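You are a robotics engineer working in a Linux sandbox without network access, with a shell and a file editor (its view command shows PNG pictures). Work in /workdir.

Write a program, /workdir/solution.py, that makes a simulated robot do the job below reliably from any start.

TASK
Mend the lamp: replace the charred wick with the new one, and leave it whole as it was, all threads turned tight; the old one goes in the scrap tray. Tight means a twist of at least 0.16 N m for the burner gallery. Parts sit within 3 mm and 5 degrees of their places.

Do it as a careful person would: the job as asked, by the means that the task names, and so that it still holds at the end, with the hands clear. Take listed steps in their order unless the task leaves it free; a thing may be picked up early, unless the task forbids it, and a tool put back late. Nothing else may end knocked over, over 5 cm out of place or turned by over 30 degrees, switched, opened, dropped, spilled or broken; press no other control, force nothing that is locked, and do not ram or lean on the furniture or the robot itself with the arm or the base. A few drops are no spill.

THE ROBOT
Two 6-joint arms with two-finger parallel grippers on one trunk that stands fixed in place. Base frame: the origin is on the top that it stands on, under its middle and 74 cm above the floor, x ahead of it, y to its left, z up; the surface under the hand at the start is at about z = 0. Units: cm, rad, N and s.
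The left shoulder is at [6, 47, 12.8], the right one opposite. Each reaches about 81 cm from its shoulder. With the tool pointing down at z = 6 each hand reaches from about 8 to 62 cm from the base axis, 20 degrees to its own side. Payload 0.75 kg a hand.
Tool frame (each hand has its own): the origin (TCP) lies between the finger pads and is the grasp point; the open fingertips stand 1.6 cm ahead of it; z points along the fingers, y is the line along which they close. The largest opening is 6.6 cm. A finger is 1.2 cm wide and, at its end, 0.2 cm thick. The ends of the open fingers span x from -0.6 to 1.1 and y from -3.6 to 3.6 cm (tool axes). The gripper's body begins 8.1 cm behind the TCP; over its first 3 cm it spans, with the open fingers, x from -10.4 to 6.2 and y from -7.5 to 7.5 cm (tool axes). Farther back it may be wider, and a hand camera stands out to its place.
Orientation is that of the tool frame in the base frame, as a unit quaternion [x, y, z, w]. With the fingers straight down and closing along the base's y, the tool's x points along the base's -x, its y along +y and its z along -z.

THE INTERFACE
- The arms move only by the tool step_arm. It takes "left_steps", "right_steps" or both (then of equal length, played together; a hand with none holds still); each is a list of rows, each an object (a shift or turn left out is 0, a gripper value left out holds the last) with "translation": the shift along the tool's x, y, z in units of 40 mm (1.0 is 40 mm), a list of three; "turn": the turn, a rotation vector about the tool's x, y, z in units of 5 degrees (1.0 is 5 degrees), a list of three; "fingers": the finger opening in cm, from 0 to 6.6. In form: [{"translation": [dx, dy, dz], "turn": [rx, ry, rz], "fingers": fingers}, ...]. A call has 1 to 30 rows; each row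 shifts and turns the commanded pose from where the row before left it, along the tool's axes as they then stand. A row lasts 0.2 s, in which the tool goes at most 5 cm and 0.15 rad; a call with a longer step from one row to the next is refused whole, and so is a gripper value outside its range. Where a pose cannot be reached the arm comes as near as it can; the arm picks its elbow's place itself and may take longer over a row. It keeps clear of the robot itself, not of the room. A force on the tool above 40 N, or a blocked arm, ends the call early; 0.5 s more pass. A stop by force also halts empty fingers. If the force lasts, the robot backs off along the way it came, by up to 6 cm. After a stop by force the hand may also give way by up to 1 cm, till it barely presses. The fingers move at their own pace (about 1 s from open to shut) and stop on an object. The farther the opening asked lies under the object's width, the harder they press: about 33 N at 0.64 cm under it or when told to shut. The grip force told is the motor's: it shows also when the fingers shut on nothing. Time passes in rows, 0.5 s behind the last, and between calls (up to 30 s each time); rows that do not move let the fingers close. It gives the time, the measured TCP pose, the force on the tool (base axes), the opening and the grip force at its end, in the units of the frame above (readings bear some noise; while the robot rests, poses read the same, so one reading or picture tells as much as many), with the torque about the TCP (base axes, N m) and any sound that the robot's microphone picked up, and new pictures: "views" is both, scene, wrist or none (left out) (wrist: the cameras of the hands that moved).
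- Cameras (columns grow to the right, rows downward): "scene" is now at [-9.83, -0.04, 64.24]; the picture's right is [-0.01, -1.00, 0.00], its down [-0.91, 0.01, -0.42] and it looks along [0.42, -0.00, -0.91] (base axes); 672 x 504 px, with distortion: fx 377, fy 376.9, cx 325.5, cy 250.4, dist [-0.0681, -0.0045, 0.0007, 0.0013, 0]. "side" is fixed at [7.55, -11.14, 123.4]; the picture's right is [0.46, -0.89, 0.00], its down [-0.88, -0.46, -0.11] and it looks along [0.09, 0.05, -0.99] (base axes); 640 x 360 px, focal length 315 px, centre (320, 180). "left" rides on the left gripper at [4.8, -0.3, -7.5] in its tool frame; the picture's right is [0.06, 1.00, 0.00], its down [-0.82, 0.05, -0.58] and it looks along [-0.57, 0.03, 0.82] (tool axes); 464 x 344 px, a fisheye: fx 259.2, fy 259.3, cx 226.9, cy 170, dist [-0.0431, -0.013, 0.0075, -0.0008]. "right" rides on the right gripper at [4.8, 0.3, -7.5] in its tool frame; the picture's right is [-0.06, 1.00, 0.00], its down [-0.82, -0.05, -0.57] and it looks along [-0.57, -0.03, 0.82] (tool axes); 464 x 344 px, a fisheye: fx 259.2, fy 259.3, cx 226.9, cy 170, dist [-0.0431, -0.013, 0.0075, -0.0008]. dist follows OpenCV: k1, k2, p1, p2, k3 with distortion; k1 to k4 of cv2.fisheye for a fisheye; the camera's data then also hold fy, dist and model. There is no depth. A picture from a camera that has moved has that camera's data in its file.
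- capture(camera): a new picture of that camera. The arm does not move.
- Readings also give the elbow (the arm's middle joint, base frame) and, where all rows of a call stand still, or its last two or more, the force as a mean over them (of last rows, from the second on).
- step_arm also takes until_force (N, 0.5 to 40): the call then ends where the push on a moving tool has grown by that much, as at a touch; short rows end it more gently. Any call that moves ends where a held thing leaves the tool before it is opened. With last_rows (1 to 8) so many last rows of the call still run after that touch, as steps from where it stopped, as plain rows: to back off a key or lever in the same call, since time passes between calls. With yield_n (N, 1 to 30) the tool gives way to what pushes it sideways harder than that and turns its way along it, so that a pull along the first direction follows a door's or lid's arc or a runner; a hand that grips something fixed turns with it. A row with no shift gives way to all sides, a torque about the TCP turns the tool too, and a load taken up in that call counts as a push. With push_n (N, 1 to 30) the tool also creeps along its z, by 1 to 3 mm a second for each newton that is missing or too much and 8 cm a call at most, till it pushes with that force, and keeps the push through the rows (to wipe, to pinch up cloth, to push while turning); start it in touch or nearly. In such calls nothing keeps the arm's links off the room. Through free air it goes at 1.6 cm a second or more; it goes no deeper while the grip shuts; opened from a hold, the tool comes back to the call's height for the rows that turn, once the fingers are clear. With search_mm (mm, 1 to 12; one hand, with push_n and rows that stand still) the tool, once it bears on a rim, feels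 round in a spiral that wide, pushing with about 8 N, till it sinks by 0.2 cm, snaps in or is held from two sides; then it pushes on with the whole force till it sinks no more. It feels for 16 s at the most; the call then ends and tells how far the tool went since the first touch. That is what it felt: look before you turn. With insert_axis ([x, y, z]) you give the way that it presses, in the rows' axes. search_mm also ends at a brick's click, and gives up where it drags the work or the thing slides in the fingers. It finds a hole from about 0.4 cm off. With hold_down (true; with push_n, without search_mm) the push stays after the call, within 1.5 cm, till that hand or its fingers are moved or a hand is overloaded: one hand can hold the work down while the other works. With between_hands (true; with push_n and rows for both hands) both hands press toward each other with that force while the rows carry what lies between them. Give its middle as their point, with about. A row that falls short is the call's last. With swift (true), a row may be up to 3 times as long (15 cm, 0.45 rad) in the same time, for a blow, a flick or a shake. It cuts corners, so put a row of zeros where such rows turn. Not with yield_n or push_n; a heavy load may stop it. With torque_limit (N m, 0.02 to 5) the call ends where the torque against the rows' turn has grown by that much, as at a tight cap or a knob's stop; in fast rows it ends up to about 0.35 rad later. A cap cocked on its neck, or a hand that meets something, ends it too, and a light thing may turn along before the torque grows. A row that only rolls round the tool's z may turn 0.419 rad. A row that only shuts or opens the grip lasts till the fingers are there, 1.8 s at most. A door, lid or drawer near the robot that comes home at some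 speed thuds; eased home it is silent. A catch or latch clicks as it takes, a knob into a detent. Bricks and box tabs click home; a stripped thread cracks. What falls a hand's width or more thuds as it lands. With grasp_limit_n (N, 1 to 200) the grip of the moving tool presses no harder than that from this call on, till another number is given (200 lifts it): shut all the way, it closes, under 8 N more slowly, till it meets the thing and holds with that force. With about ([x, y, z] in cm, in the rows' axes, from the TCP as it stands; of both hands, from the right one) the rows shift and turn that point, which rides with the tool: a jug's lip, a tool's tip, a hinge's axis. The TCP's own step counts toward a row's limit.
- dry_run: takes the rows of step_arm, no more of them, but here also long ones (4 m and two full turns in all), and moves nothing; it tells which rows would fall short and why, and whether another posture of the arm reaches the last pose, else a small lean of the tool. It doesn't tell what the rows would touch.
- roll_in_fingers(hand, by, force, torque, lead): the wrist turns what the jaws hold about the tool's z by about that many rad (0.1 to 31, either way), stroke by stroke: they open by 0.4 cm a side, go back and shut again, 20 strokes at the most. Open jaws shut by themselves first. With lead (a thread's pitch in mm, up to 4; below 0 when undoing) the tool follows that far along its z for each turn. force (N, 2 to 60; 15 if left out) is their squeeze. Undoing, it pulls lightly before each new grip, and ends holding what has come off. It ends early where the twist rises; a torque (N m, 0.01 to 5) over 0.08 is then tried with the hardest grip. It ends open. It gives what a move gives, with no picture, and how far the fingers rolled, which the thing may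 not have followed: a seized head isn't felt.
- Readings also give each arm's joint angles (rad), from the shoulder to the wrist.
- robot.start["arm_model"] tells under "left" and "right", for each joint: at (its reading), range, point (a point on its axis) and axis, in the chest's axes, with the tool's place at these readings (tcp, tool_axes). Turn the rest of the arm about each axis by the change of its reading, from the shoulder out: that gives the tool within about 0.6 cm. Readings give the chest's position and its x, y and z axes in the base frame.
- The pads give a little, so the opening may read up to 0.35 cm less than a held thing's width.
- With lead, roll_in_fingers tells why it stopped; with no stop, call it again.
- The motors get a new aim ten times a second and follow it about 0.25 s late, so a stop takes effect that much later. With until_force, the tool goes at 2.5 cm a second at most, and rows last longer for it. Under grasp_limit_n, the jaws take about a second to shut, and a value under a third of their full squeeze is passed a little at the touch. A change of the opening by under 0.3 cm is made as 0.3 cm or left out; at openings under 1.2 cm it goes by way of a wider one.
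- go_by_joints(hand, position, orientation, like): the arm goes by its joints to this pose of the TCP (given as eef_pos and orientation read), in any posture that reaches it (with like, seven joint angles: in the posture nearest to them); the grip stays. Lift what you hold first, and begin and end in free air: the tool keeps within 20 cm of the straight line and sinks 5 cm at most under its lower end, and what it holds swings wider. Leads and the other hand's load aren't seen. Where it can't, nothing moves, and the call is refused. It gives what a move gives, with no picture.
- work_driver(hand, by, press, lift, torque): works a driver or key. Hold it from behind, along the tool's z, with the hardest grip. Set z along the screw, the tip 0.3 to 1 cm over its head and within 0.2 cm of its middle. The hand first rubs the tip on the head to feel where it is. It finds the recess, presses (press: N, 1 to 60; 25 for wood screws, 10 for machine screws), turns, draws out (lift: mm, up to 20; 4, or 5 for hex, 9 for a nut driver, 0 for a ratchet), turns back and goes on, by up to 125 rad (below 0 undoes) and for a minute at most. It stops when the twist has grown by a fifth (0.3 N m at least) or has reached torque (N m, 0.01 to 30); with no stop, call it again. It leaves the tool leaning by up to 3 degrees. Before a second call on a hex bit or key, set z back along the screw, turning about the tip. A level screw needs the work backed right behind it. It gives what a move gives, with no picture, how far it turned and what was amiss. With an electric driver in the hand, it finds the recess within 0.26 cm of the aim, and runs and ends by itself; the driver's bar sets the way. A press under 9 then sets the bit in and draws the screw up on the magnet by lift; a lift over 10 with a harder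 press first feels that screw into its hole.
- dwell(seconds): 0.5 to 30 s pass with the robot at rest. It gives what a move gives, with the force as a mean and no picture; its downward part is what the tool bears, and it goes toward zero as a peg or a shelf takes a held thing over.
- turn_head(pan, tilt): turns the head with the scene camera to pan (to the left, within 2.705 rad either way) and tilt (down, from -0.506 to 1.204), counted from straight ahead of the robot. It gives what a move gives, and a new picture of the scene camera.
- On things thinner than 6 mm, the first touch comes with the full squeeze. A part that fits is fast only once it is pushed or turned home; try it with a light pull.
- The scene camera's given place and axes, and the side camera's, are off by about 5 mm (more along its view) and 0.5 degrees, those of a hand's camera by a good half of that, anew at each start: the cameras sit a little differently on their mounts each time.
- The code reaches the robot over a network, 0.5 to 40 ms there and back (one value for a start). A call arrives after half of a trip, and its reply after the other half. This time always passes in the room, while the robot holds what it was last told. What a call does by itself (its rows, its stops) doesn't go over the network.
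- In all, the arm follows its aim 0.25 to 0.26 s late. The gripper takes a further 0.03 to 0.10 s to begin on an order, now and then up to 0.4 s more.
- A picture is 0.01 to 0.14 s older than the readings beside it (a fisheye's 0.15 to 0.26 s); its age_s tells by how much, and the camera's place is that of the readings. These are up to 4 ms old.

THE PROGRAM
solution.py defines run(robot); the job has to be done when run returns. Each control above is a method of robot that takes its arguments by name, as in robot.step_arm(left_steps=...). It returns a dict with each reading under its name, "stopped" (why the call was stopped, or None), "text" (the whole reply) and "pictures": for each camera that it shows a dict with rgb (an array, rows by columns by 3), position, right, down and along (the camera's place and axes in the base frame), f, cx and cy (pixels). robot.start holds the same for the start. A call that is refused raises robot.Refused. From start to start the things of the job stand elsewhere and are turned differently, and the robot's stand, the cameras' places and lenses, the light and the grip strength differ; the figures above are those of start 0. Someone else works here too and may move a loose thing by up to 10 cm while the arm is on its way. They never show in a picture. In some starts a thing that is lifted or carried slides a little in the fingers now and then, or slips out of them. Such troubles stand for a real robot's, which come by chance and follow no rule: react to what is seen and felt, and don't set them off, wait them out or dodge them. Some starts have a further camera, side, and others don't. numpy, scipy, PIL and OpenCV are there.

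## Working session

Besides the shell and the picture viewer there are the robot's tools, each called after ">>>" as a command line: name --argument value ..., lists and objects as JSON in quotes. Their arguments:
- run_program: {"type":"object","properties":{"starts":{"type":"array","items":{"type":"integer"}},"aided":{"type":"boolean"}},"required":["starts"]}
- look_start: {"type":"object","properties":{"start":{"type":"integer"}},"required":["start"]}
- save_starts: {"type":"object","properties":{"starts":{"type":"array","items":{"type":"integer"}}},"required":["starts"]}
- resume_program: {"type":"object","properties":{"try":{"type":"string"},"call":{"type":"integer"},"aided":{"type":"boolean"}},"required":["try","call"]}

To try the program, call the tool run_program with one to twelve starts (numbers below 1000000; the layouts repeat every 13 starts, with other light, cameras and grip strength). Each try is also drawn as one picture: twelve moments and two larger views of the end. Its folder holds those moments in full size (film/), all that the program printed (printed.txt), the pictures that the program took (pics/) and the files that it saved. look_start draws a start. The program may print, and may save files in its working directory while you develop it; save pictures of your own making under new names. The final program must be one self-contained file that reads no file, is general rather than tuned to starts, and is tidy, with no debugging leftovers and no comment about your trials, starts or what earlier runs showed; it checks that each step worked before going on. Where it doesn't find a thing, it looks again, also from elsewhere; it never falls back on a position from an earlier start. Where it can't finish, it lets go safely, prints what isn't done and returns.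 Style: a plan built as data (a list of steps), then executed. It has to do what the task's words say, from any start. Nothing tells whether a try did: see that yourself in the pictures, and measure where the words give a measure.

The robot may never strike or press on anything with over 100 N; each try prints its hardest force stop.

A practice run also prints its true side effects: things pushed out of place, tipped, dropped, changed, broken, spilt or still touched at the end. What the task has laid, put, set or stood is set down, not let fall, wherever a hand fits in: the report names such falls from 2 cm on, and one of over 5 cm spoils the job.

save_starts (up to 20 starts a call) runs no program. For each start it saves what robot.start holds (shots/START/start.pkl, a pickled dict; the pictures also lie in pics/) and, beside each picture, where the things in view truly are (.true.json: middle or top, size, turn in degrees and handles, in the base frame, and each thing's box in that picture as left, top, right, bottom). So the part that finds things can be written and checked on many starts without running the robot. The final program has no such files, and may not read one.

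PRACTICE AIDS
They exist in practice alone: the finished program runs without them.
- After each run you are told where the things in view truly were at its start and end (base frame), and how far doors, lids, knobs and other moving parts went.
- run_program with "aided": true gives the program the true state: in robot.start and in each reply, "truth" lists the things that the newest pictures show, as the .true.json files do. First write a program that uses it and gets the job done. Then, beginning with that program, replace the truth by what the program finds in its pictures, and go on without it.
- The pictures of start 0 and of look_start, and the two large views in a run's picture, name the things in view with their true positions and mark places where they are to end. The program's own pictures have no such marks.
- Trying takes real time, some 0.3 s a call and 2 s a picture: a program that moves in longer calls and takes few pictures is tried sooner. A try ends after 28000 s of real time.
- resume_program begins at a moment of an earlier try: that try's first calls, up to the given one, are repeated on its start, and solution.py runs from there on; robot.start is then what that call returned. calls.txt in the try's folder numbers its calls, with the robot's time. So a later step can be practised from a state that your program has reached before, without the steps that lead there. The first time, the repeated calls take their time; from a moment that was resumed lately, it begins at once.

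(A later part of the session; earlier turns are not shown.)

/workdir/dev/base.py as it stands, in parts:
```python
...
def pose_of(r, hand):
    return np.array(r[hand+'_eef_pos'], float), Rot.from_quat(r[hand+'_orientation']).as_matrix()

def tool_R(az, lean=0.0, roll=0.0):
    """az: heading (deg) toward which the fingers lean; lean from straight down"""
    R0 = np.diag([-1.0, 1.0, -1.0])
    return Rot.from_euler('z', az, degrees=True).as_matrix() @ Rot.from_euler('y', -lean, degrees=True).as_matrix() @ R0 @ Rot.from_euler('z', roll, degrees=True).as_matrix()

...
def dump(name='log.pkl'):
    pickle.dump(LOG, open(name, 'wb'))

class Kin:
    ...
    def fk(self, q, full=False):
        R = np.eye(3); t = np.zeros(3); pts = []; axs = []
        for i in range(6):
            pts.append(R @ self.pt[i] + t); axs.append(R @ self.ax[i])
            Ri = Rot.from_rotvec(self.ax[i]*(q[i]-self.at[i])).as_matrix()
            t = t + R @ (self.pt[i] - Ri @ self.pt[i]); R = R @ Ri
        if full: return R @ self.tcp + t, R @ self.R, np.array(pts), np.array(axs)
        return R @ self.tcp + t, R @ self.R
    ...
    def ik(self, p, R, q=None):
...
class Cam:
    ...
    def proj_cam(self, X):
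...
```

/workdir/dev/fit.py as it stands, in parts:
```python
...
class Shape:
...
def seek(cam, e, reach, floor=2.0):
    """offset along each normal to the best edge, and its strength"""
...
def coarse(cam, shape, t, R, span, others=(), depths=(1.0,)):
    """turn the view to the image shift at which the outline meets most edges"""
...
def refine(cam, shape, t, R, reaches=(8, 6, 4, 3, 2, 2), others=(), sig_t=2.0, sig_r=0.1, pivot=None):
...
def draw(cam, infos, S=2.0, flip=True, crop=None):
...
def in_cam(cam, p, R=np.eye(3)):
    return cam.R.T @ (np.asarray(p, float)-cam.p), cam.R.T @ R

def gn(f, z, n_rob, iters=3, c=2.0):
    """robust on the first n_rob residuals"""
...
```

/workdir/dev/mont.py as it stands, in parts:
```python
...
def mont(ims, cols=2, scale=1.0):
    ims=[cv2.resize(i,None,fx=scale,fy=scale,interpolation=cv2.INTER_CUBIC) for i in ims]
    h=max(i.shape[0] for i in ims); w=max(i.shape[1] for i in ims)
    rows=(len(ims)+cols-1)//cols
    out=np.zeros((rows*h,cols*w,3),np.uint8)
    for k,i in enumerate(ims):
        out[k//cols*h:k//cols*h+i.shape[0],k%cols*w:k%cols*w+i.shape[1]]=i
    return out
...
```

View /workdir/view/a.png

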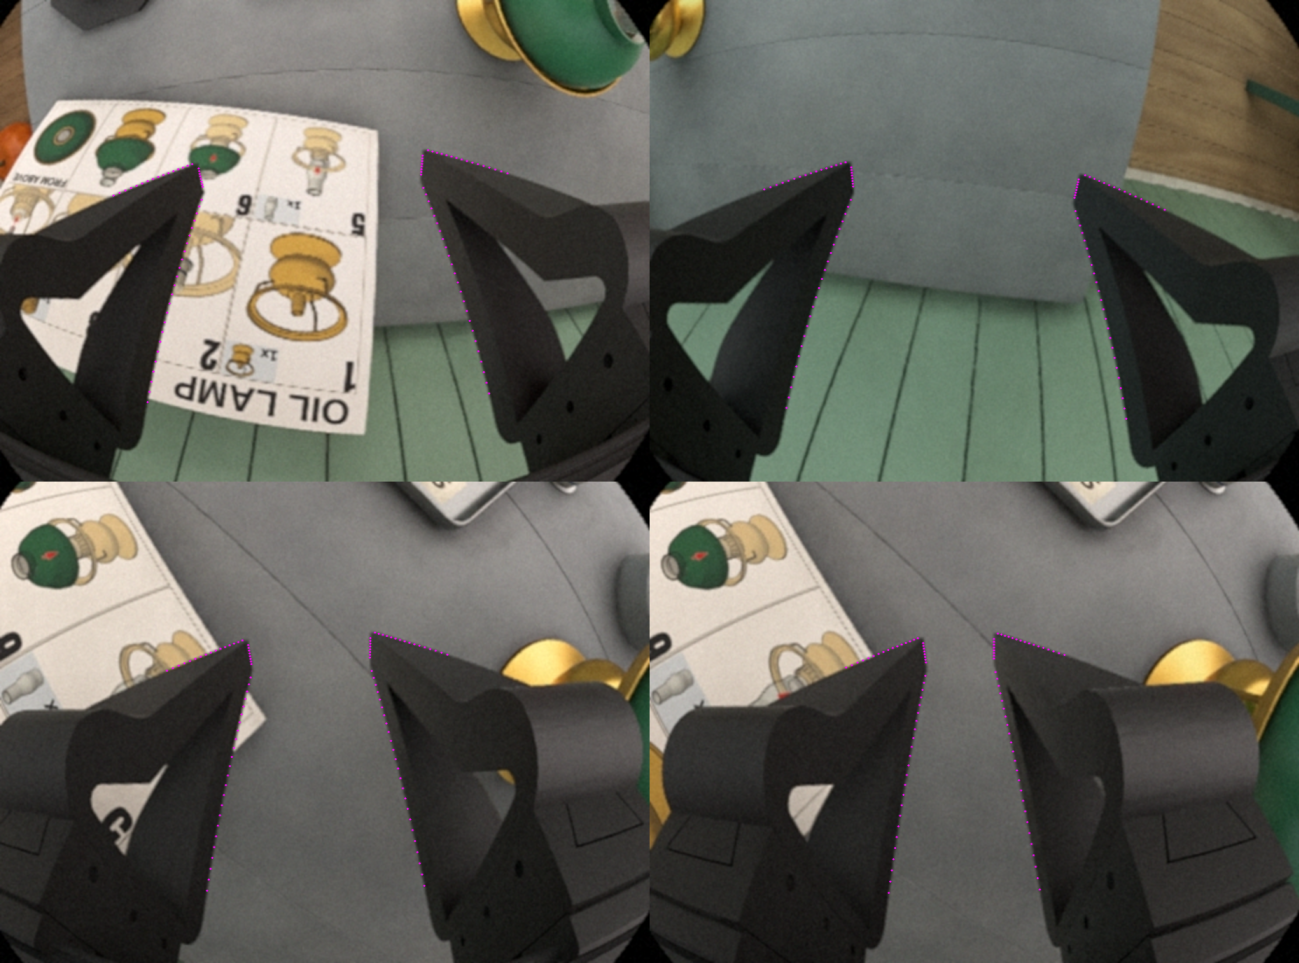

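```bash
cd /workdir; cat >> dev/fit.py <<'EOF'

MOUNT = {'left': ([4.75, -0.29, -7.5], [0.21949, 0.20687, -0.6533, -0.69442]), 'right': ([4.75, 0.29, -7.5], [0.20712, 0.21955, -0.69378, -0.65389])}
FINGER = np.array([[1.604, 1.971, -2.2], [0.886, 0.028, 1.704], [-0.11, -0.005, 1.615], [-2.562, 0.69, -5.0]])
def finger_edges(cam, p, R, w):
    P = []; T = []
    for s in (1, -1):
        W = (FINGER+[0, w/2, 0])*[1, s, 1]
        for k, (n, a, b) in enumerate([(16, .3, .95), (8, .2, .8), (24, .04, .9)]):
            P.append(W[k]+np.linspace(a, b, n)[:, None]*(W[k+1]-W[k])); T.append(np.tile(W[k+1]-W[k], (n, 1))*s)
    P, T = np.vstack(P), np.vstack(T)
    uv = cam.proj_cam((P-p) @ R); t = cam.proj_cam((P+.001*T-p) @ R)-uv
    return uv, t[:, ::-1]*[-1, 1]/np.linalg.norm(t, axis=1)[:, None]
def fit_mount(hand, cams_w):
    p0 = np.array(MOUNT[hand][0]); R0 = Rot.from_quat(MOUNT[hand][1]).as_matrix()
    at = lambda x: (p0+x[:3], R0 @ Rot.from_rotvec(x[3:]).as_matrix())
    cam, w = cams_w[0]
    g = cv2.GaussianBlur(np.minimum(cam.rgb.max(2), 100).astype(np.float32), (0, 0), 1.5); best = (-1e9,)
    for d in np.stack(np.meshgrid(*[np.arange(-.8, .81, .16)]*3), -1).reshape(-1, 3):
        uv, n = finger_edges(cam, p0+d, R0, w); a = np.clip(np.round(uv+2*n).astype(int), 0, [463, 343]); b = np.clip(np.round(uv-2*n).astype(int), 0, [463, 343])
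        sc = (g[a[:, 1], a[:, 0]]-g[b[:, 1], b[:, 0]]).mean()
        if sc > best[0]: best = (sc, d)
    x = np.r_[best[1], 0, 0, 0]
    for reach in (5, 4, 3, 2, 2):
        obs = []
        for cam, w in cams_w:
            uv, n = finger_edges(cam, *at(x), w); off, g = seek(cam, dict(uv=uv, n=n, w=np.full((len(uv), 3), .577)), reach, 6); obs.append((uv+off[:, None]*n, n, g > 0))
        f = lambda x: np.concatenate([((finger_edges(cam, *at(x), w)[0]-tg)*n).sum(1)*ok/0.4 for (cam, w), (tg, n, ok) in zip(cams_w, obs)]+[x/np.array([.3, .3, .3, .005, .005, .005])])
        x = gn(f, x, 96*len(obs), 2, reach)
    return at(x)
def finger_mask(cam, mount, w):
    p, R = mount
    m = np.zeros(cam.rgb.shape[:2], np.uint8)
    parts = [[FINGER[0], FINGER[1], FINGER[2], FINGER[3], (-3.1, .85, -6.6), (-3, 4, -7), (1.8, 2.9, -4)],
             [(2.1, .9, -3.2), (2.1, 3.2, -3.2), (2.1, 3.4, -4.8), (0, 4, -7.2), (-3, 4, -7.2), (-3, .9, -7.2)]]
    for s in (1, -1):
        for part in parts:
            W = (np.array(part, float)+[0, w/2, 0])*[1, s, 1]
            W = np.vstack([np.linspace(a, b, 8) for a, b in zip(W, np.roll(W, -1, 0))])
            cv2.fillPoly(m, [np.round(cam.proj_cam((W-p) @ R)).astype(np.int32)], 1)
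    v, u = np.indices(m.shape)
    m[np.hypot(u-cam.c[0], v-cam.c[1]) > 246] = 1
    return cv2.dilate(m, np.ones((7, 7), np.uint8)) > 0
EOF
cat > dev/ba.py <<'EOF'
from fit import *
def bundle(profs, views, sig, reaches=(8,6,4,3,2,2), others=None):
    """profs: list of profiles; views: [cam,t,R]; sig(r,z)->(sr,sz)"""
    key=sorted({(p[0],p[1]) for pr in profs for p in pr}); V0=np.array(key,float); V=V0.copy()
    S=np.array([sig(*k) if k[0]>0 else (1e-4,1e-4) for k in key])
    cur=lambda: [[(round(float(V[key.index((p[0],p[1]))][0]),3),round(float(V[key.index((p[0],p[1]))][1]),3))+tuple(p[2:]) for p in pr] for pr in profs]
    for reach in reaches:
        sh=Shape(*cur()); n=len(V)*2
        H=np.diag(1/S.ravel()**2); b=((V0-V)/S**2).ravel(); infos=[]
        near=lambda rz: np.abs(V-rz).sum(1).argmin()
        for vi,v in enumerate(views):
            cam=v[0]; v[1],v[2],info=refine(cam,sh,v[1],v[2],(reach,reach),others=v[3] if len(v)>3 else ()); infos.append(info)
            if info['n']<8: continue
            t,R=v[1],v[2]; e=info['e']; P=e['P']; X=P@R.T+t; uv=cam.proj_cam(X)
            G=np.stack([((cam.proj_cam(X+1e-3*a)-uv)*e['n']).sum(1)*1e3 for a in np.eye(3)],1)
            Jp=np.c_[G,np.cross(P@R.T,G)@R[:,:2]]; Gl=G@R
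            rad=P[:,:2]/np.linalg.norm(P[:,:2],axis=1)[:,None]; gr=(Gl[:,:2]*rad).sum(1); gz=Gl[:,2]
            Js=np.zeros((len(P),n))
            for k,i in enumerate(e['id']):
                if i>=0: w=[(near(sh.vert[i]),1)]
                else:
                    s=sh.seg[-1-i]; u=(P[k,2]-s[1])/(s[3]-s[1]); w=[(near(s[:2]),1-u),(near(s[2:4]),u)]
                for j,a in w: Js[k,2*j]+=a*gr[k]; Js[k,2*j+1]+=a*gz[k]
            res=((info['tgt']-uv)*e['n']).sum(1); w=np.minimum(info['g']/8,1)/(1+(res/max(.7,reach/2))**2)
            A=(Jp.T*w)@Jp+np.eye(5)*.1; B=(Jp.T*w)@Js; K=np.linalg.solve(A,B)
            H+=(Js.T*w)@Js-B.T@K; b+=(Js.T*w)@res-K.T@((Jp.T*w)@res)
        V=V+np.linalg.solve(H,b).reshape(-1,2)
        print(reach,'share',np.round([i['share'] for i in infos],2).mean().round(3),'rms',np.mean([i['rms'] for i in infos]).round(3))
    sd=np.sqrt(np.diag(np.linalg.inv(H))).reshape(-1,2)
    for pr in profs: print('  '.join(f"({V[key.index(p[:2])][0]:.2f}±{sd[key.index(p[:2])][0]:.2f},{V[key.index(p[:2])][1]:.2f}±{sd[key.index(p[:2])][1]:.2f})" for p in pr))
    return cur(),infos
EOF
cat > dev/look4.py <<'EOF'
import sys; sys.path.insert(0,'dev')
from ba import *; from mont import *
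import json
L=pickle.load(open('runs/003_start0/log.pkl','rb')); L2=pickle.load(open('runs/004_start0/log.pkl','rb'))
M={h:fit_mount(h,[(Cam(r['pictures'][h]),r[h+'_gripper_width']) for t,r in L2 if t=='finger_'+h][:4]) for h in('left','right')}
print(M['left'][0],M['right'][0]); pickle.dump(M,open('dev/M0.pkl','wb'))
BASE=[(0,0,'brass'),(6.2,0),(6.2,.3),(2.2,2.4),(2.2,3.2),(4.2,4.2),(5.3,5.6),(5.6,6.8),(4.9,8.2),(2.9,9.0),(2.9,12.0,'any'),(0,12)]
RING=[(7.0,13.0,'brass'),(8.1,13.0),(8.1,14),(7.9,14),(7.9,13.2),(7,13.2),(7,13)]
SHADE=[(7.6,13.2,'green'),(7.2,15.5),(5.4,18.2),(2.75,20.0),(2.75,21.4),(2.55,21.4,'any'),(2.55,20.0),(0,20)]
RIM=[(2.05,24.7,'white'),(1.85,24.7),(1.85,24.5),(2.05,24.5),(2.05,24.7)]
sh=Shape(BASE,RING,SHADE,RIM); views=[]
for h,r in [('right',L[i][1]) for i in range(5,12)]+[('right',r) for t,r in L2 if t=='lamp_right']+[('left',r) for t,r in L2 if t=='lamp_left']:
    cam=Cam(r['pictures'][h]); cam.mask=finger_mask(cam,M[h],6.6)
    t,R=in_cam(cam,(17.8,-1.2,0)); t,R,sc=coarse(cam,sh,t,R,50,depths=(.95,1,1.05)); t,R,info=refine(cam,sh,t,R,(12,10,8,6,4))
    views.append([cam,t,R])
for s in range(13):
    cam=Cam(pickle.load(open(f'shots/{s}/start.pkl','rb'))['pictures']['scene']); c=json.load(open(f'shots/{s}/pics/000_scene.true.json'))['things'][0]['centre']
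    t,R=in_cam(cam,(c[0],c[1],0)); t,R,sc=coarse(cam,sh,t,R,10); t,R,info=refine(cam,sh,t,R,(4,3)); views.append([cam,t,R])
def sig(r,z):
    if z in(0,14,21.4,24.7): return (.3,.005)
    return (.3,.3)
P,infos=bundle([BASE,RING,SHADE,RIM],views[:22]+views[-13:],sig,(8,6,6,4,4,3,3,2,2,2))
print(P)
sh=Shape(*P); out=[]
for i,v in enumerate(views):
    cam=v[0]; t,R,info=refine(cam,sh,v[1],v[2],(6,4,3,2,2))
    print(i,info['n'],round(info['share'],2),round(info['rms'],2),'axis',(cam.R@R[:,2]*57.3)[:2],'foot',cam.p+cam.R@t,'top',cam.p+cam.R@(t+R[:,2]*24.7),np.sqrt(np.diag(info['cov']))*[1,1,1,57,57]*.5)
    if i in (0,2,5,17,18,31):
        cam.rgb=np.where(cam.mask[...,None],cam.rgb//2+np.array([0,0,60],np.uint8),cam.rgb); out.append(draw(cam,[info],1.6,crop=(60,0,404,344)))
cv2.imwrite('view/a.png',mont(out,3))
EOF
time python3 dev/look4.py
```

```text
[ 4.9  -0.19 -7.49] [ 4.64  0.51 -7.93]
8 share 0.649 rms 0.498
6 share 0.813 rms 0.444
6 share 0.845 rms 0.403
4 share 0.863 rms 0.381
4 share 0.872 rms 0.395
3 share 0.88 rms 0.377
3 share 0.891 rms 0.372
2 share 0.899 rms 0.365
2 share 0.896 rms 0.361
2 share 0.895 rms 0.359
(0.00±0.00,0.00±0.00)  (5.72±0.09,0.00±0.00)  (6.27±0.01,0.35±0.03)  (2.20±0.30,2.40±0.30)  (2.20±0.30,3.20±0.30)  (4.50±0.10,3.83±0.11)  (5.47±0.04,5.63±0.10)  (5.55±0.02,6.32±0.06)  (4.74±0.04,8.01±0.06)  (2.92±0.06,9.12±0.10)  (2.73±0.08,12.50±0.03)  (0.00±0.00,12.00±0.00)
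(6.83±0.29,13.02±0.02)  (7.94±0.03,12.99±0.02)  (8.29±0.01,14.01±0.00)  (7.90±0.01,13.99±0.00)  (8.10±0.02,13.23±0.05)  (7.00±0.30,13.20±0.30)  (6.83±0.29,13.02±0.02)
(7.60±0.30,13.20±0.30)  (7.90±0.01,13.98±0.01)  (5.68±0.03,17.91±0.03)  (2.81±0.03,19.85±0.04)  (2.95±0.01,21.40±0.00)  (2.79±0.05,21.40±0.00)  (2.55±0.30,20.00±0.30)  (0.00±0.00,20.00±0.00)
(2.06±0.01,24.70±0.00)  (1.80±0.01,24.69±0.00)  (1.93±0.01,24.47±0.01)  (1.98±0.02,24.46±0.01)  (2.06±0.01,24.70±0.00)
[[(0.0, 0.0, 'brass'), (5.717, 0.0), (6.266, 0.352), (2.2, 2.4), (2.2, 3.2), (4.503, 3.825), (5.468, 5.631), (5.548, 6.317), (4.736, 8.009), (2.923, 9.124), (2.733, 12.501, 'any'), (0.0, 12.0)], [(6.83, 13.021, 'brass'), (7.945, 12.994), (8.286, 14.007), (7.899, 13.992), (8.104, 13.233), (7.0, 13.2), (6.83, 13.021)], [(7.6, 13.2, 'green'), (7.899, 13.983), (5.68, 17.906), (2.809, 19.85), (2.949, 21.402), (2.794, 21.401, 'any'), (2.55, 20.0), (0.0, 20.0)], [(2.063, 24.704, 'white'), (1.802, 24.694), (1.934, 24.466), (1.979, 24.461), (2.063, 24.704)]]
0 239 0.84 0.4 axis [-3.82 -2.14] foot [17.98  0.48  0.38] top [16.33 -0.45 25.01] [0.01 0.01 0.02 0.06 0.05]
1 349 0.92 0.37 axis [-4.05 -2.23] foot [18.47  0.56  0.51] top [16.72 -0.4  25.13] [0.01 0.   0.01 0.05 0.04]
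2 339 0.86 0.43 axis [-3.76 -2.26] foot [18.57  0.82  0.57] top [16.95 -0.16 25.19] [0.01 0.   0.01 0.12 0.06]
3 309 0.89 0.35 axis [-4.1  -2.61] foot [19.47  1.2  -0.07] top [17.71  0.08 24.54] [0.01 0.01 0.01 0.07 0.04]
4 329 0.97 0.33 axis [-3.96 -2.76] foot [19.28  1.48 -0.36] top [17.57  0.29 24.25] [0.   0.01 0.01 0.06 0.03]
5 407 1.0 0.31 axis [-3.87 -2.58] foot [19.16  1.36 -0.53] top [17.5   0.25 24.09] [0.   0.01 0.01 0.04 0.03]
6 298 0.88 0.35 axis [-4.1  -2.64] foot [19.64  1.23  0.25] top [17.87  0.1  24.86] [0.01 0.01 0.02 0.08 0.05]
7 341 0.94 0.34 axis [-4.08 -2.45] foot [19.4   1.2  -0.31] top [17.65  0.14 24.31] [0.   0.01 0.01 0.1  0.04]
8 366 0.96 0.32 axis [-4.03 -2.63] foot [19.28  1.36 -0.42] top [17.54  0.23 24.19] [0.   0.01 0.01 0.06 0.03]
9 336 0.94 0.28 axis [-4.09 -2.54] foot [19.06  1.27 -0.47] top [17.29  0.18 24.14] [0.   0.01 0.01 0.04 0.04]
10 312 0.87 0.28 axis [-3.68 -4.39] foot [18.8   1.68 -0.47] top [17.22 -0.21 24.1 ] [0.   0.01 0.01 0.07 0.08]
11 339 0.94 0.27 axis [-4.07 -2.56] foot [19.05  1.25 -0.46] top [17.29  0.15 24.15] [0.   0.01 0.01 0.04 0.04]
12 351 0.96 0.33 axis [-4.04 -2.67] foot [19.28  1.35 -0.46] top [17.54  0.2  24.16] [0.   0.01 0.01 0.06 0.03]
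13 348 0.97 0.35 axis [-3.91 -2.76] foot [19.35  1.53 -0.42] top [17.67  0.34 24.2 ] [0.   0.01 0.01 0.07 0.04]
14 338 0.95 0.34 axis [-3.83 -2.68] foot [19.32  1.73 -0.45] top [17.67  0.57 24.17] [0.   0.01 0.01 0.05 0.06]
15 297 0.9 0.32 axis [-4.13 -2.72] foot [19.51  1.24 -0.17] top [17.73  0.06 24.44] [0.01 0.01 0.01 0.07 0.04]
16 315 0.92 0.33 axis [-4.27 -2.51] foot [19.12  0.8  -0.  ] top [17.28 -0.28 24.6 ] [0.01 0.01 0.01 0.06 0.04]
17 224 0.92 0.33 axis [-4.11 -2.41] foot [18.41  0.51  0.23] top [16.64 -0.53 24.84] [0.01 0.01 0.02 0.06 0.05]
18 248 0.72 0.43 axis [-4.15 -2.08] foot [18.2  -0.21 -0.02] top [16.41 -1.11 24.6 ] [0.01 0.01 0.02 0.05 0.07]
19 270 0.92 0.34 axis [-4.67 -1.97] foot [19.56  0.4   0.03] top [17.54 -0.45 24.63] [0.01 0.01 0.01 0.06 0.05]
20 352 0.87 0.38 axis [ 1.2  -0.07] foot [16.82 -1.06  0.17] top [17.34 -1.09 24.87] [0.   0.01 0.01 0.09 0.03]
21 332 0.91 0.36 axis [1.16 0.14] foot [17.09 -1.16  0.21] top [17.59 -1.1  24.9 ] [0.   0.01 0.01 0.06 0.03]
22 317 0.86 0.35 axis [1.33 0.1 ] foot [16.96 -0.94  0.23] top [17.53 -0.89 24.92] [0.   0.01 0.01 0.06 0.04]
23 353 0.89 0.37 axis [ 1.27 -0.07] foot [17.08 -0.83  0.15] top [17.63 -0.86 24.85] [0.   0.01 0.01 0.03 0.05]
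24 322 0.86 0.36 axis [1.36 0.16] foot [16.95 -0.97  0.22] top [17.54 -0.9  24.91] [0.   0.01 0.01 0.05 0.03]
25 336 0.93 0.38 axis [1.17 0.1 ] foot [17.09 -1.08  0.19] top [17.6  -1.04 24.88] [0.   0.01 0.01 0.06 0.03]
26 347 0.93 0.34 axis [0.9  0.35] foot [17.31 -1.22  0.21] top [17.7  -1.07 24.91] [0.   0.01 0.01 0.04 0.04]
27 371 0.96 0.33 axis [0.62 0.32] foot [17.56 -1.22  0.19] top [17.83 -1.08 24.89] [0.   0.01 0.01 0.02 0.05]
28 323 0.85 0.32 axis [1.33 0.39] foot [16.52 -1.18  0.14] top [17.09 -1.01 24.83] [0.   0.01 0.01 0.07 0.04]
29 293 0.84 0.36 axis [1.06 0.75] foot [16.39 -1.27  0.18] top [16.85 -0.95 24.88] [0.01 0.01 0.01 0.06 0.05]
30 209 0.79 0.41 axis [-0.27  0.47] foot [16.81 -1.4   0.04] top [16.69 -1.2  24.74] [0.01 0.01 0.02 0.06 0.06]
31 230 0.59 0.42 axis [-1.29  0.04] foot [17.27 -1.63  0.16] top [16.71 -1.61 24.85] [0.01 0.01 0.03 0.09 0.07]
32 180 0.8 0.32 axis [1.09 0.21] foot [16.36 -1.25  0.12] top [16.83 -1.15 24.82] [0.01 0.01 0.03 0.07 0.06]
33 233 0.88 0.44 axis [-0.1   0.22] foot [17.46 -1.06 -0.38] top [17.42 -0.96 24.32] [0.01 0.01 0.05 0.09 0.09]
34 255 0.91 0.4 axis [0.06 0.12] foot [16.75 -6.67 -0.  ] top [16.78 -6.62 24.7 ] [0.01 0.01 0.05 0.08 0.08]
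35 179 0.77 0.48 axis [ 0.17 -0.41] foot [18.47 -8.47 -1.3 ] top [18.54 -8.65 23.4 ] [0.02 0.01 0.08 0.11 0.12]
36 229 0.86 0.42 axis [-0.23  0.16] foot [20.23 -1.03 -1.38] top [20.14 -0.96 23.32] [0.01 0.01 0.05 0.08 0.09]
37 219 0.89 0.46 axis [-0.18 -0.15] foot [17.93  0.49 -0.14] top [17.85  0.42 24.56] [0.01 0.01 0.06 0.1  0.11]
38 240 0.91 0.31 axis [-0.31  0.01] foot [16.32  3.02  0.21] top [16.19  3.02 24.91] [0.01 0.01 0.04 0.07 0.09]
39 241 0.88 0.37 axis [-0.28 -0.31] foot [15.97 -2.9   0.36] top [15.85 -3.03 25.06] [0.01 0.01 0.05 0.08 0.09]
40 133 0.7 0.47 axis [0.29 0.44] foot [16.54 -9.51 -2.93] top [16.67 -9.32 21.77] [0.02 0.02 0.19 0.24 0.18]
41 233 0.88 0.37 axis [ 0.06 -0.36] foot [17.22  2.7  -0.38] top [17.25  2.54 24.32] [0.01 0.01 0.05 0.08 0.09]
42 260 0.96 0.32 axis [-0.79 -0.43] foot [19.13  0.15  0.42] top [18.79 -0.04 25.11] [0.01 0.01 0.04 0.07 0.09]
43 274 0.94 0.33 axis [-0.59  0.21] foot [15.04 -5.1   0.49] top [14.79 -5.01 25.19] [0.01 0.01 0.04 0.07 0.08]
44 247 0.92 0.35 axis [-0.47  0.11] foot [ 16.83 -13.06   0.49] top [ 16.62 -13.02  25.19] [0.01 0.01 0.05 0.08 0.09]
45 199 0.83 0.46 axis [-0.44 -0.17] foot [19.03  0.7  -0.13] top [18.84  0.63 24.57] [0.01 0.01 0.07 0.1  0.11]
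real	0m11.802s
user	0m15.973s
sys	0m0.411s
```

View /workdir/view/a.png

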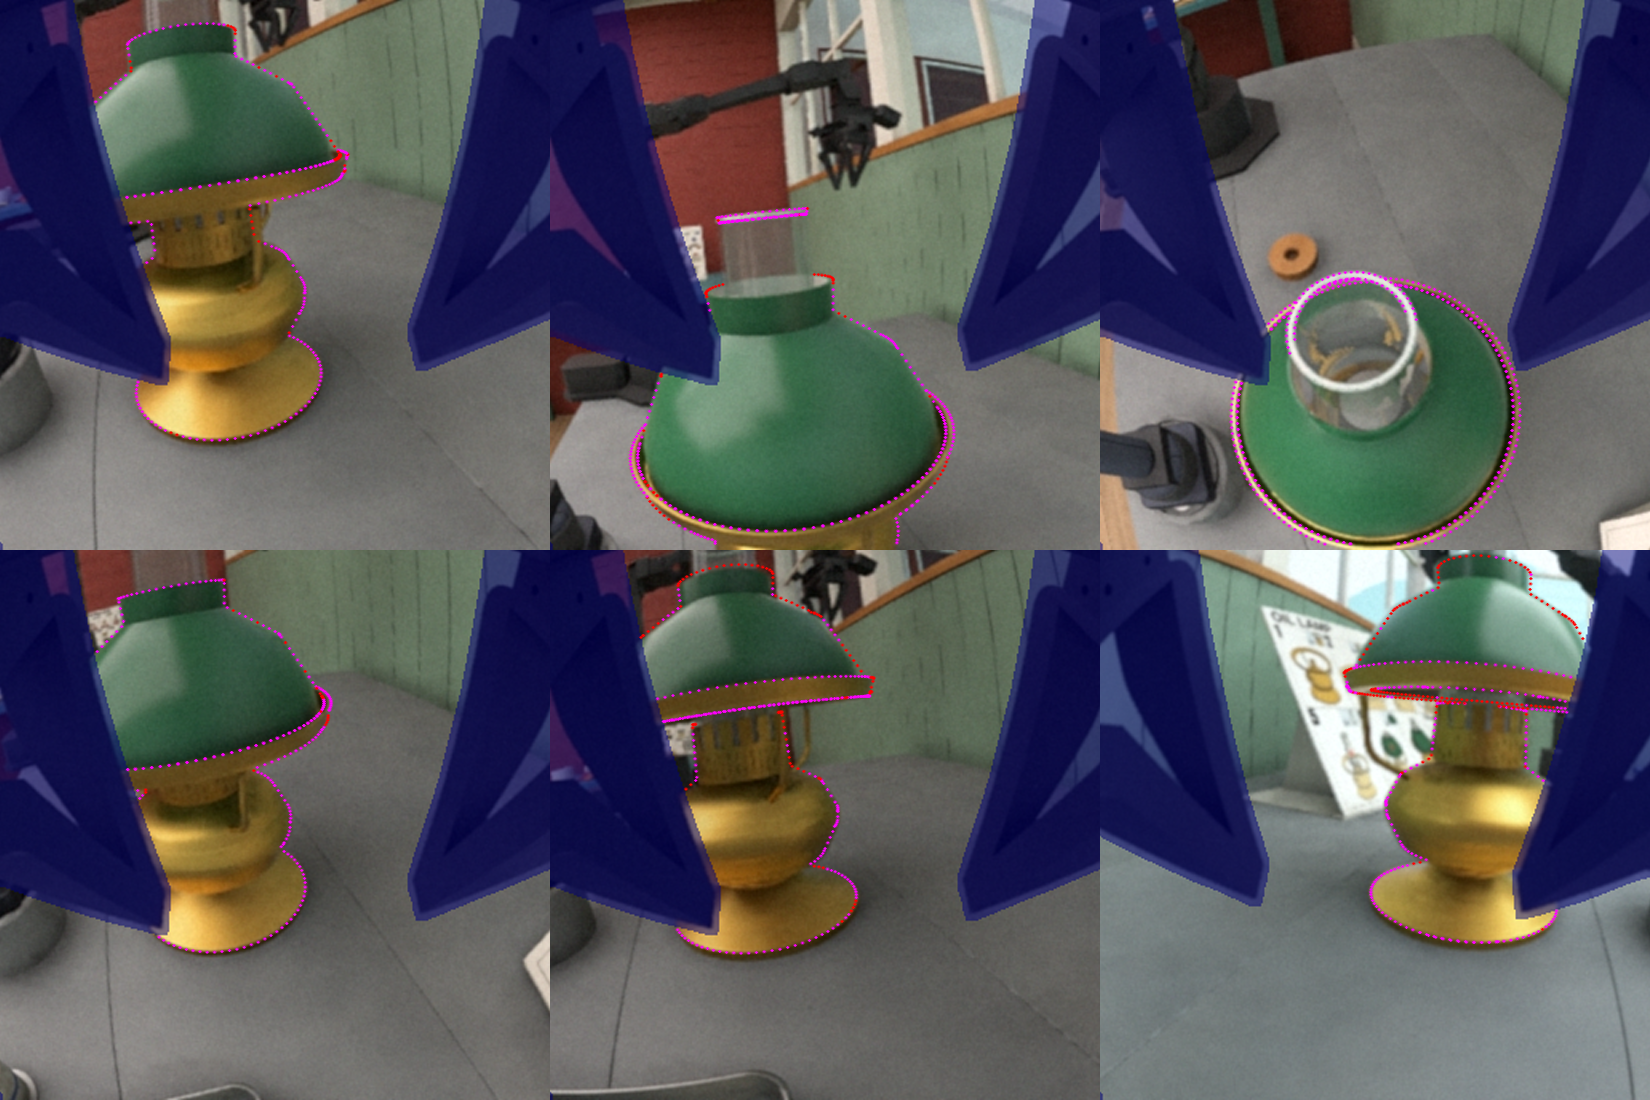

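```bash
cd /workdir; cat > dev/look5.py <<'EOF'
import sys; sys.path.insert(0,'dev')
from fit import *
L=pickle.load(open('runs/003_start0/log.pkl','rb')); L2=pickle.load(open('runs/004_start0/log.pkl','rb'))
M=pickle.load(open('dev/M0.pkl','rb')); st=pickle.load(open('shots/0/start.pkl','rb'))
P=[[(0.0, 0.0, 'any'), (6.25, 0.0), (6.25, 0.35,'brass'), (2.2, 2.4), (2.2, 3.2), (4.503, 3.825), (5.468, 5.631), (5.548, 6.317), (4.736, 8.009), (2.923, 9.124,'any'), (2.733, 12.501, 'any'), (0.0, 12.0)], [(6.83, 13.021, 'brass'), (7.945, 12.994), (8.286, 14.007), (7.899, 13.992,'any'), (7.8, 13.233), (7.0, 13.2), (6.83, 13.021)], [(7.6, 13.2, 'any'), (7.4, 14.8), (5.68, 17.906), (2.95, 19.85), (2.949, 21.402), (2.794, 21.401, 'any'), (2.55, 20.0), (0.0, 20.0)], [(2.063, 24.704, 'white'), (1.802, 24.694), (1.934, 24.466), (1.979, 24.461), (2.063, 24.704)]]
sh=Shape(*P); OBS={'left':[],'right':[]}
for h,r in [('right',L[i][1]) for i in range(5,12)]+[('right',r) for t,r in L2 if t=='lamp_right']+[('left',r) for t,r in L2 if t=='lamp_left']:
    cam=Cam(r['pictures'][h]); cam.mask=finger_mask(cam,M[h],6.6)
    t,R=in_cam(cam,(17.8,-1.2,0)); t,R,sc=coarse(cam,sh,t,R,60,depths=(.95,1,1.05)); t,R,info=refine(cam,sh,t,R,(12,10,8,6,4,3,2,2))
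    OBS[h].append((np.array(r[h+'_joint angles'])[[0,1,3,4,5,6]],pose_of(r,h),cam,t+R[:,2]*18,R[:,2],info['share']))
pickle.dump(OBS,open('dev/obs0.pkl','wb'))
for h in OBS:
    k=Kin(st,h); O=OBS[h]
    print(h,'fk-read',np.array([np.r_[k.fk(o[0])[0]-o[1][0],np.degrees(Rot.from_matrix(k.fk(o[0])[1]@o[1][1].T).as_rotvec())] for o in O]).std(0))
    pm,Rm=M[h]
    for o in O:
        p,R=o[1]; print(np.degrees(o[0]).round(0),'pt',p+R@(pm+Rm@o[3])-[17.8,-1.2,18],'ax',(R@Rm@o[4]*57.3)[:2],round(o[5],2))
    for name in('joints','joints+mount','joints+tcp'):
        def f(x):
            r=[]
            for o in O:
                p,R=k.fk(o[0]+x[:6]); p=p+x[12:15]
                r+=[(p+R@(pm+x[6:9]+Rm@o[3])-[17.8,-1.2,18])/.05,(R@Rot.from_rotvec(x[9:12]).as_matrix()@Rm@o[4])[:2]/.003]
            s=[.1]*6+([.3]*3+[.02]*3 if name!='joints' else [1e-4]*6)+[2 if name=='joints+tcp' else 1e-4]*3
            return np.concatenate(r+[x/s])
        x=gn(f,np.zeros(15),5*len(O),8,3); r=f(x)[:5*len(O)].reshape(-1,5)*[.05,.05,.05,.17,.17]
        print(name,np.degrees(x[:6]),x[6:9],np.degrees(x[9:12]),x[12:],'rms',np.sqrt((r**2).mean(0)))
    print(r.T)
EOF
python3 dev/look5.py
```

```text
left fk-read [0.02 0.01 0.04 0.09 0.05 0.04]
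[ 75.  19.  56.  -1. 101.   0.] pt [-0.46  0.32  0.19] ax [0.77 0.5 ] 0.99
[ 76.  27.  45.  -1. 105.   1.] pt [-0.22  0.3   0.2 ] ax [0.72 0.34] 0.96
[ 76.  27.  44.  -1. 105. -39.] pt [-0.17  0.37  0.21] ax [1.   0.46] 0.96
[ 76.  27.  44.  -1. 105. -79.] pt [-0.15  0.25  0.17] ax [1.28 0.62] 0.96
[ 76.  27.  43.  -1. 106. -39.] pt [-0.2   0.35  0.21] ax [1.06 0.47] 0.95
[ 76.  28.  43.  -1. 106.   1.] pt [-0.17  0.36  0.19] ax [0.67 0.26] 0.96
[ 76.  28.  43.  -1. 106.  41.] pt [-0.23  0.39  0.15] ax [0.55 0.07] 0.97
[ 76.  28.  44.  -1. 105.  81.] pt [-0.23  0.33  0.11] ax [ 0.55 -0.06] 0.95
[74. 11. 68. -1. 97. -1.] pt [-0.74  0.37  0.14] ax [0.88 0.42] 0.96
[72. -3. 97. -1. 77. -3.] pt [-0.97  0.33  0.12] ax [0.47 0.38] 0.94
[ 69. -15. 126.   3.  45.  -8.] pt [-0.98  0.1  -0.02] ax [-0.7   0.44] 0.93
[ 67. -16. 145.  24.  12. -31.] pt [-1.03  0.56  0.23] ax [-1.77  0.81] 0.44
[ 71.  -6. 104.  -0.  73.  -4.] pt [-1.01  0.27  0.17] ax [0.51 0.28] 0.87
joints [ 0.54  0.88 -1.01 -1.2   0.33  4.21] [-0. -0. -0.] [0. 0. 0.] [ 0. -0.  0.] rms [0.09 0.13 0.13 0.18 0.38]
joints+mount [ 0.59  0.45  0.05 -1.33 -0.55  4.85] [-0.02 -0.05 -0.2 ] [0.19 0.43 0.88] [ 0. -0.  0.] rms [0.08 0.17 0.11 0.08 0.21]
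joints+tcp [ 1.29  0.05  0.34 -1.29 -0.42  4.91] [-0.01 -0.05 -0.05] [0.17 0.42 0.99] [ 0.64 -0.06 -0.01] rms [0.07 0.14 0.09 0.08 0.21]
[[ 0.06 -0.03 -0.02  0.02 -0.01 -0.   -0.03  0.03  0.    0.03 -0.02 -0.23  0.07]
 [ 0.   -0.07  0.02 -0.03 -0.    0.03  0.02 -0.03  0.04  0.04 -0.11  0.48  0.01]
 [ 0.02  0.09  0.11 -0.02  0.03 -0.05 -0.05 -0.08 -0.08  0.08 -0.14  0.19 -0.02]
 [-0.03  0.04  0.02  0.04  0.01  0.03  0.14  0.02  0.1   0.09 -0.05 -0.09  0.17]
 [ 0.06  0.04  0.09  0.17  0.03 -0.25 -0.16 -0.06 -0.07  0.12  0.04  0.63 -0.18]]
right fk-read [0.02 0.02 0.03 0.05 0.06 0.07]
[ 69. -19. 138.   7.  26. -11.] pt [-1.27  0.98  0.72] ax [-3.96 -1.9 ] 0.96
[ 69. -25. 136.   8.  25. -11.] pt [-0.88  0.89  0.81] ax [-4.   -1.95] 0.94
[ 73. -23. 127.   3.  27.  -5.] pt [-0.71  1.1   0.88] ax [-4.07 -2.89] 0.96
[74.  3. 78. -0. 90. -1.] pt [0.2  1.68 0.28] ax [-4.14 -2.5 ] 0.99
[76. 18. 56. -1. 96.  1.] pt [ 0.05  1.9  -0.03] ax [-3.9  -2.83] 0.95
[ 76.  29.  38.  -1. 114.   0.] pt [-0.07  1.91 -0.2 ] ax [-3.88 -2.66] 0.99
[ 76.  -6.  85.  -1. 101.   1.] pt [0.34 1.65 0.67] ax [-4.21 -2.97] 0.99
[75. 13. 63. -1. 99. -1.] pt [0.15 1.84 0.03] ax [-4.17 -2.94] 0.99
[ 75.  20.  54.  -1. 102.   0.] pt [-0.01  1.88 -0.07] ax [-4.05 -3.  ] 0.97
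[ 75.  20.  54.  -1. 102.  40.] pt [-0.05  1.86 -0.11] ax [-4.05 -2.66] 0.9
[ 75.  20.  54.  -1. 102.  80.] pt [ 0.2   1.91 -0.06] ax [-2.02 -1.9 ] 0.94
[ 75.  20.  54.  -1. 101.  41.] pt [-0.07  1.84 -0.15] ax [-4.02 -2.59] 0.91
[ 75.  20.  54.  -1. 101.   1.] pt [-0.04  1.87 -0.12] ax [-3.97 -2.84] 0.96
[ 75.  20.  54.  -0. 102. -39.] pt [-0.    1.86 -0.11] ax [-3.78 -2.81] 0.97
[ 75.  20.  54.  -1. 102. -79.] pt [ 0.04  1.87 -0.09] ax [-3.59 -2.76] 0.95
[73.  6. 74. -0. 96. -3.] pt [0.26 1.71 0.16] ax [-4.26 -2.56] 0.99
[ 70.  -8. 102.   0.  77.  -5.] pt [-0.24  1.33  0.32] ax [-4.29 -2.23] 0.99
[ 67. -19. 129.   4.  46. -11.] pt [-0.96  0.9   0.57] ax [-4.2  -2.27] 0.95
[ 63. -20. 148.  32.  14. -41.] pt [-1.27  0.55  0.13] ax [-4.82 -0.9 ] 0.96
[ 69. -10. 108.   1.  73.  -6.] pt [0.05 1.07 0.4 ] ax [-4.64 -1.97] 0.92
joints [-2.54  0.29 -0.95  3.23  4.28 -0.81] [-0. -0. -0.] [-0.  0.  0.] [-0. -0.  0.] rms [0.18 0.11 0.07 0.49 0.27]
joints+mount [-2.34  0.04 -0.55  2.89  3.87 -0.91] [-0.02 -0.02 -0.03] [-0.4   0.32  0.74] [-0. -0. -0.] rms [0.12 0.08 0.08 0.43 0.21]
joints+tcp [-1.37  0.49 -0.75  2.78  3.67 -0.87] [-0.04 -0.01 -0.01] [-0.5   0.26  0.76] [ 0.66 -0.43  0.24] rms [0.12 0.07 0.04 0.4  0.23]
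[[ 0.08  0.18  0.16 -0.02  0.05 -0.01 -0.11 -0.03 -0.06 -0.04  0.18 -0.04 -0.01 -0.06 -0.03  0.05  0.   -0.04 -0.05  0.4 ]
 [ 0.17 -0.07 -0.08 -0.03  0.03 -0.02 -0.12  0.03  0.07  0.01  0.04 -0.04  0.03  0.02  0.03  0.01 -0.01 -0.02  0.08 -0.17]
 [-0.08 -0.03  0.01  0.03  0.06 -0.02  0.06  0.04  0.01 -0.05 -0.02 -0.04 -0.   -0.01 -0.03  0.03  0.03  0.08 -0.09  0.01]
 [ 0.29  0.21 -0.12  0.03  0.06  0.05 -0.18 -0.04  0.05 -0.14  1.64 -0.14 -0.05  0.03 -0.15 -0.09 -0.02  0.06 -0.21 -0.4 ]
 [ 0.48  0.37 -0.29  0.03 -0.15  0.08 -0.1  -0.25 -0.21 -0.21  0.18 -0.23 -0.12  0.2   0.38 -0.05  0.14 -0.15  0.16  0.32]]
```

```bash
cd /workdir; cat >> dev/base.py <<'EOF'

def joints(r, hand):
    return np.array(r[hand+'_joint angles'])[[0, 1, 3, 4, 5, 6]]
def row_of(p0, R0, p1, R1):
    return {'translation': (R0.T @ (p1-p0)/4).tolist(), 'turn': (np.degrees(Rot.from_matrix(R0.T @ R1).as_rotvec())/5).tolist()}
EOF
cat > dev/e4.py <<'EOF'
def run(robot):
    rng = np.random.default_rng(1)
    K = {h: Kin(robot.start, h) for h in ('left', 'right')}
    cmd = {h: pose_of(robot.start, h) for h in K}
    q = {h: joints(robot.start, h) for h in K}
    out = []
    def go(Q, hold=0):
        n = max(1, int(np.ceil(max(np.abs(Q[h]-q[h]).max() for h in K)/0.04)))
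        rows = {}
        for h in K:
            rows[h+'_steps'] = []
            for k in range(n):
                nxt = K[h].fk(q[h]+(Q[h]-q[h])*(k+1)/n); rows[h+'_steps'].append(row_of(*cmd[h], *nxt)); cmd[h] = nxt
            rows[h+'_steps'] += [{}]*hold
            q[h] = Q[h]
        r = robot.step_arm(**rows)
        out.append({h: (q[h], joints(r, h), r[h+'_contact_force'], r[h+'_torque']) for h in K})
    for p, lean in (((18, 18, 32), 20), ((16, 16, 31), 5), ((10, 24, 15), 0)):
        Q0 = {h: K[h].ik(np.array(p)*[1, s, 1.], tool_R(-70*s, lean), q[h])[0] for h, s in (('left', 1), ('right', -1))}
        go(Q0)
        for i in range(12):
            go({h: Q0[h]+rng.choice([-1, 1], 6)*rng.uniform(.012, .03, 6) for h in K}); go(dict(q), 2)
    pickle.dump(out, open('fric.pkl', 'wb'))
EOF
cat dev/base.py dev/e4.py > solution.py
```

```text
(no output)
```

>>> run_program --starts '[0,3,9]' --aided true

```text
start 0: the program ran to its end; ended at 88 s after 75 calls; force stops 0; side effects: none; picture: runs/005_start0/film.png
truly, at the start (base frame, cm): lamp base middle [17.8, -1.2, 7.0], turned -109.0 degrees; new wick middle [1.2, -15.1, 1.8], turned -102.0 degrees; lamp chimney middle [17.8, -1.2, 17.9], turned -109.0 degrees; lamp shade middle [17.8, -1.2, 17.3], turned -109.0 degrees; flame spreader middle [17.8, -1.2, 13.9], turned -109.0 degrees; scrap top [10.9, -23.5, 0.4], turned -89.0 degrees; leaflet middle [38.3, -39.1, 13.3], turned -102.0 degrees; scrap tray middle [10.9, -23.5, 1.1], turned -89.0 degrees
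truly, at the end (base frame, cm): lamp base middle [17.8, -1.2, 7.0], turned -109.0 degrees; new wick middle [1.2, -15.1, 1.8], turned -102.0 degrees; lamp chimney middle [17.8, -1.2, 17.9], turned -109.0 degrees; lamp shade middle [17.8, -1.2, 17.3], turned -109.0 degrees; burner gallery middle [17.8, -1.2, 11.2], turned -109.0 degrees; flame spreader middle [17.8, -1.2, 13.9], turned -109.0 degrees; scrap top [10.9, -23.5, 0.4], turned -89.0 degrees; wooden holder middle [14.5, 20.0, 0.8], turned -121.0 degrees; scrap tray middle [10.9, -23.5, 1.1], turned -89.0 degrees; leaflet middle [38.3, -39.1, 13.3], turned -102.0 degrees

start 3: the program ran to its end; ended at 88 s after 75 calls; force stops 0; side effects: none; picture: runs/005_start3/film.png
truly, at the start (base frame, cm): lamp base middle [19.1, -0.7, 7.0], turned -73.0 degrees; new wick middle [1.4, -8.6, 1.8], turned -101.0 degrees; lamp chimney middle [19.1, -0.7, 17.9], turned -73.0 degrees; lamp shade middle [19.1, -0.7, 17.3], turned -73.0 degrees; burner gallery middle [19.1, -0.7, 11.2], turned -73.0 degrees; flame spreader middle [19.1, -0.7, 13.9], turned -73.0 degrees; scrap top [12.9, -20.6, 0.4], turned -107.0 degrees; leaflet middle [39.9, -39.5, 13.3], turned -87.0 degrees; scrap tray middle [12.9, -20.6, 1.1], turned -107.0 degrees; wooden holder middle [13.3, 26.4, 0.8], turned -114.0 degrees
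truly, at the end (base frame, cm): lamp base middle [19.1, -0.7, 7.0], turned -73.0 degrees; new wick middle [1.4, -8.6, 1.8], turned -101.0 degrees; lamp chimney middle [19.1, -0.7, 17.9], turned -73.0 degrees; lamp shade middle [19.1, -0.7, 17.3], turned -73.0 degrees; burner gallery middle [19.1, -0.7, 11.2], turned -73.0 degrees; flame spreader middle [19.1, -0.7, 13.9], turned -73.0 degrees; scrap top [12.9, -20.6, 0.4], turned -107.0 degrees; wooden holder middle [13.3, 26.4, 0.8], turned -114.0 degrees; scrap tray middle [12.9, -20.6, 1.1], turned -107.0 degrees; leaflet middle [39.9, -39.5, 13.3], turned -87.0 degrees

start 9: the program ran to its end; ended at 89 s after 75 calls; force stops 0; side effects: none; picture: runs/005_start9/film.png
truly, at the start (base frame, cm): lamp base middle [18.7, -0.7, 7.0], turned -67.0 degrees; new wick middle [-0.5, -9.8, 1.8], turned -117.0 degrees; lamp chimney middle [18.7, -0.7, 17.9], turned -67.0 degrees; lamp shade middle [18.7, -0.7, 17.3], turned -67.0 degrees; burner gallery middle [18.7, -0.7, 11.2], turned -67.0 degrees; flame spreader middle [18.7, -0.7, 13.9], turned -67.0 degrees; scrap top [12.5, -23.3, 0.4], turned -81.0 degrees; leaflet middle [40.4, -39.0, 13.3], turned -80.0 degrees; scrap tray middle [12.5, -23.3, 1.1], turned -81.0 degrees
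truly, at the end (base frame, cm): lamp base middle [18.7, -0.7, 7.0], turned -67.0 degrees; new wick middle [-0.5, -9.8, 1.8], turned -117.0 degrees; lamp chimney middle [18.7, -0.7, 17.9], turned -67.0 degrees; lamp shade middle [18.7, -0.7, 17.3], turned -67.0 degrees; burner gallery middle [18.7, -0.7, 11.2], turned -67.0 degrees; flame spreader middle [18.7, -0.7, 13.9], turned -67.0 degrees; scrap top [12.5, -23.3, 0.4], turned -81.0 degrees; scrap tray middle [12.5, -23.3, 1.1], turned -81.0 degrees; wooden holder middle [1.5, 11.7, 0.8], turned -56.0 degrees; leaflet middle [40.4, -39.0, 13.3], turned -80.0 degrees
```

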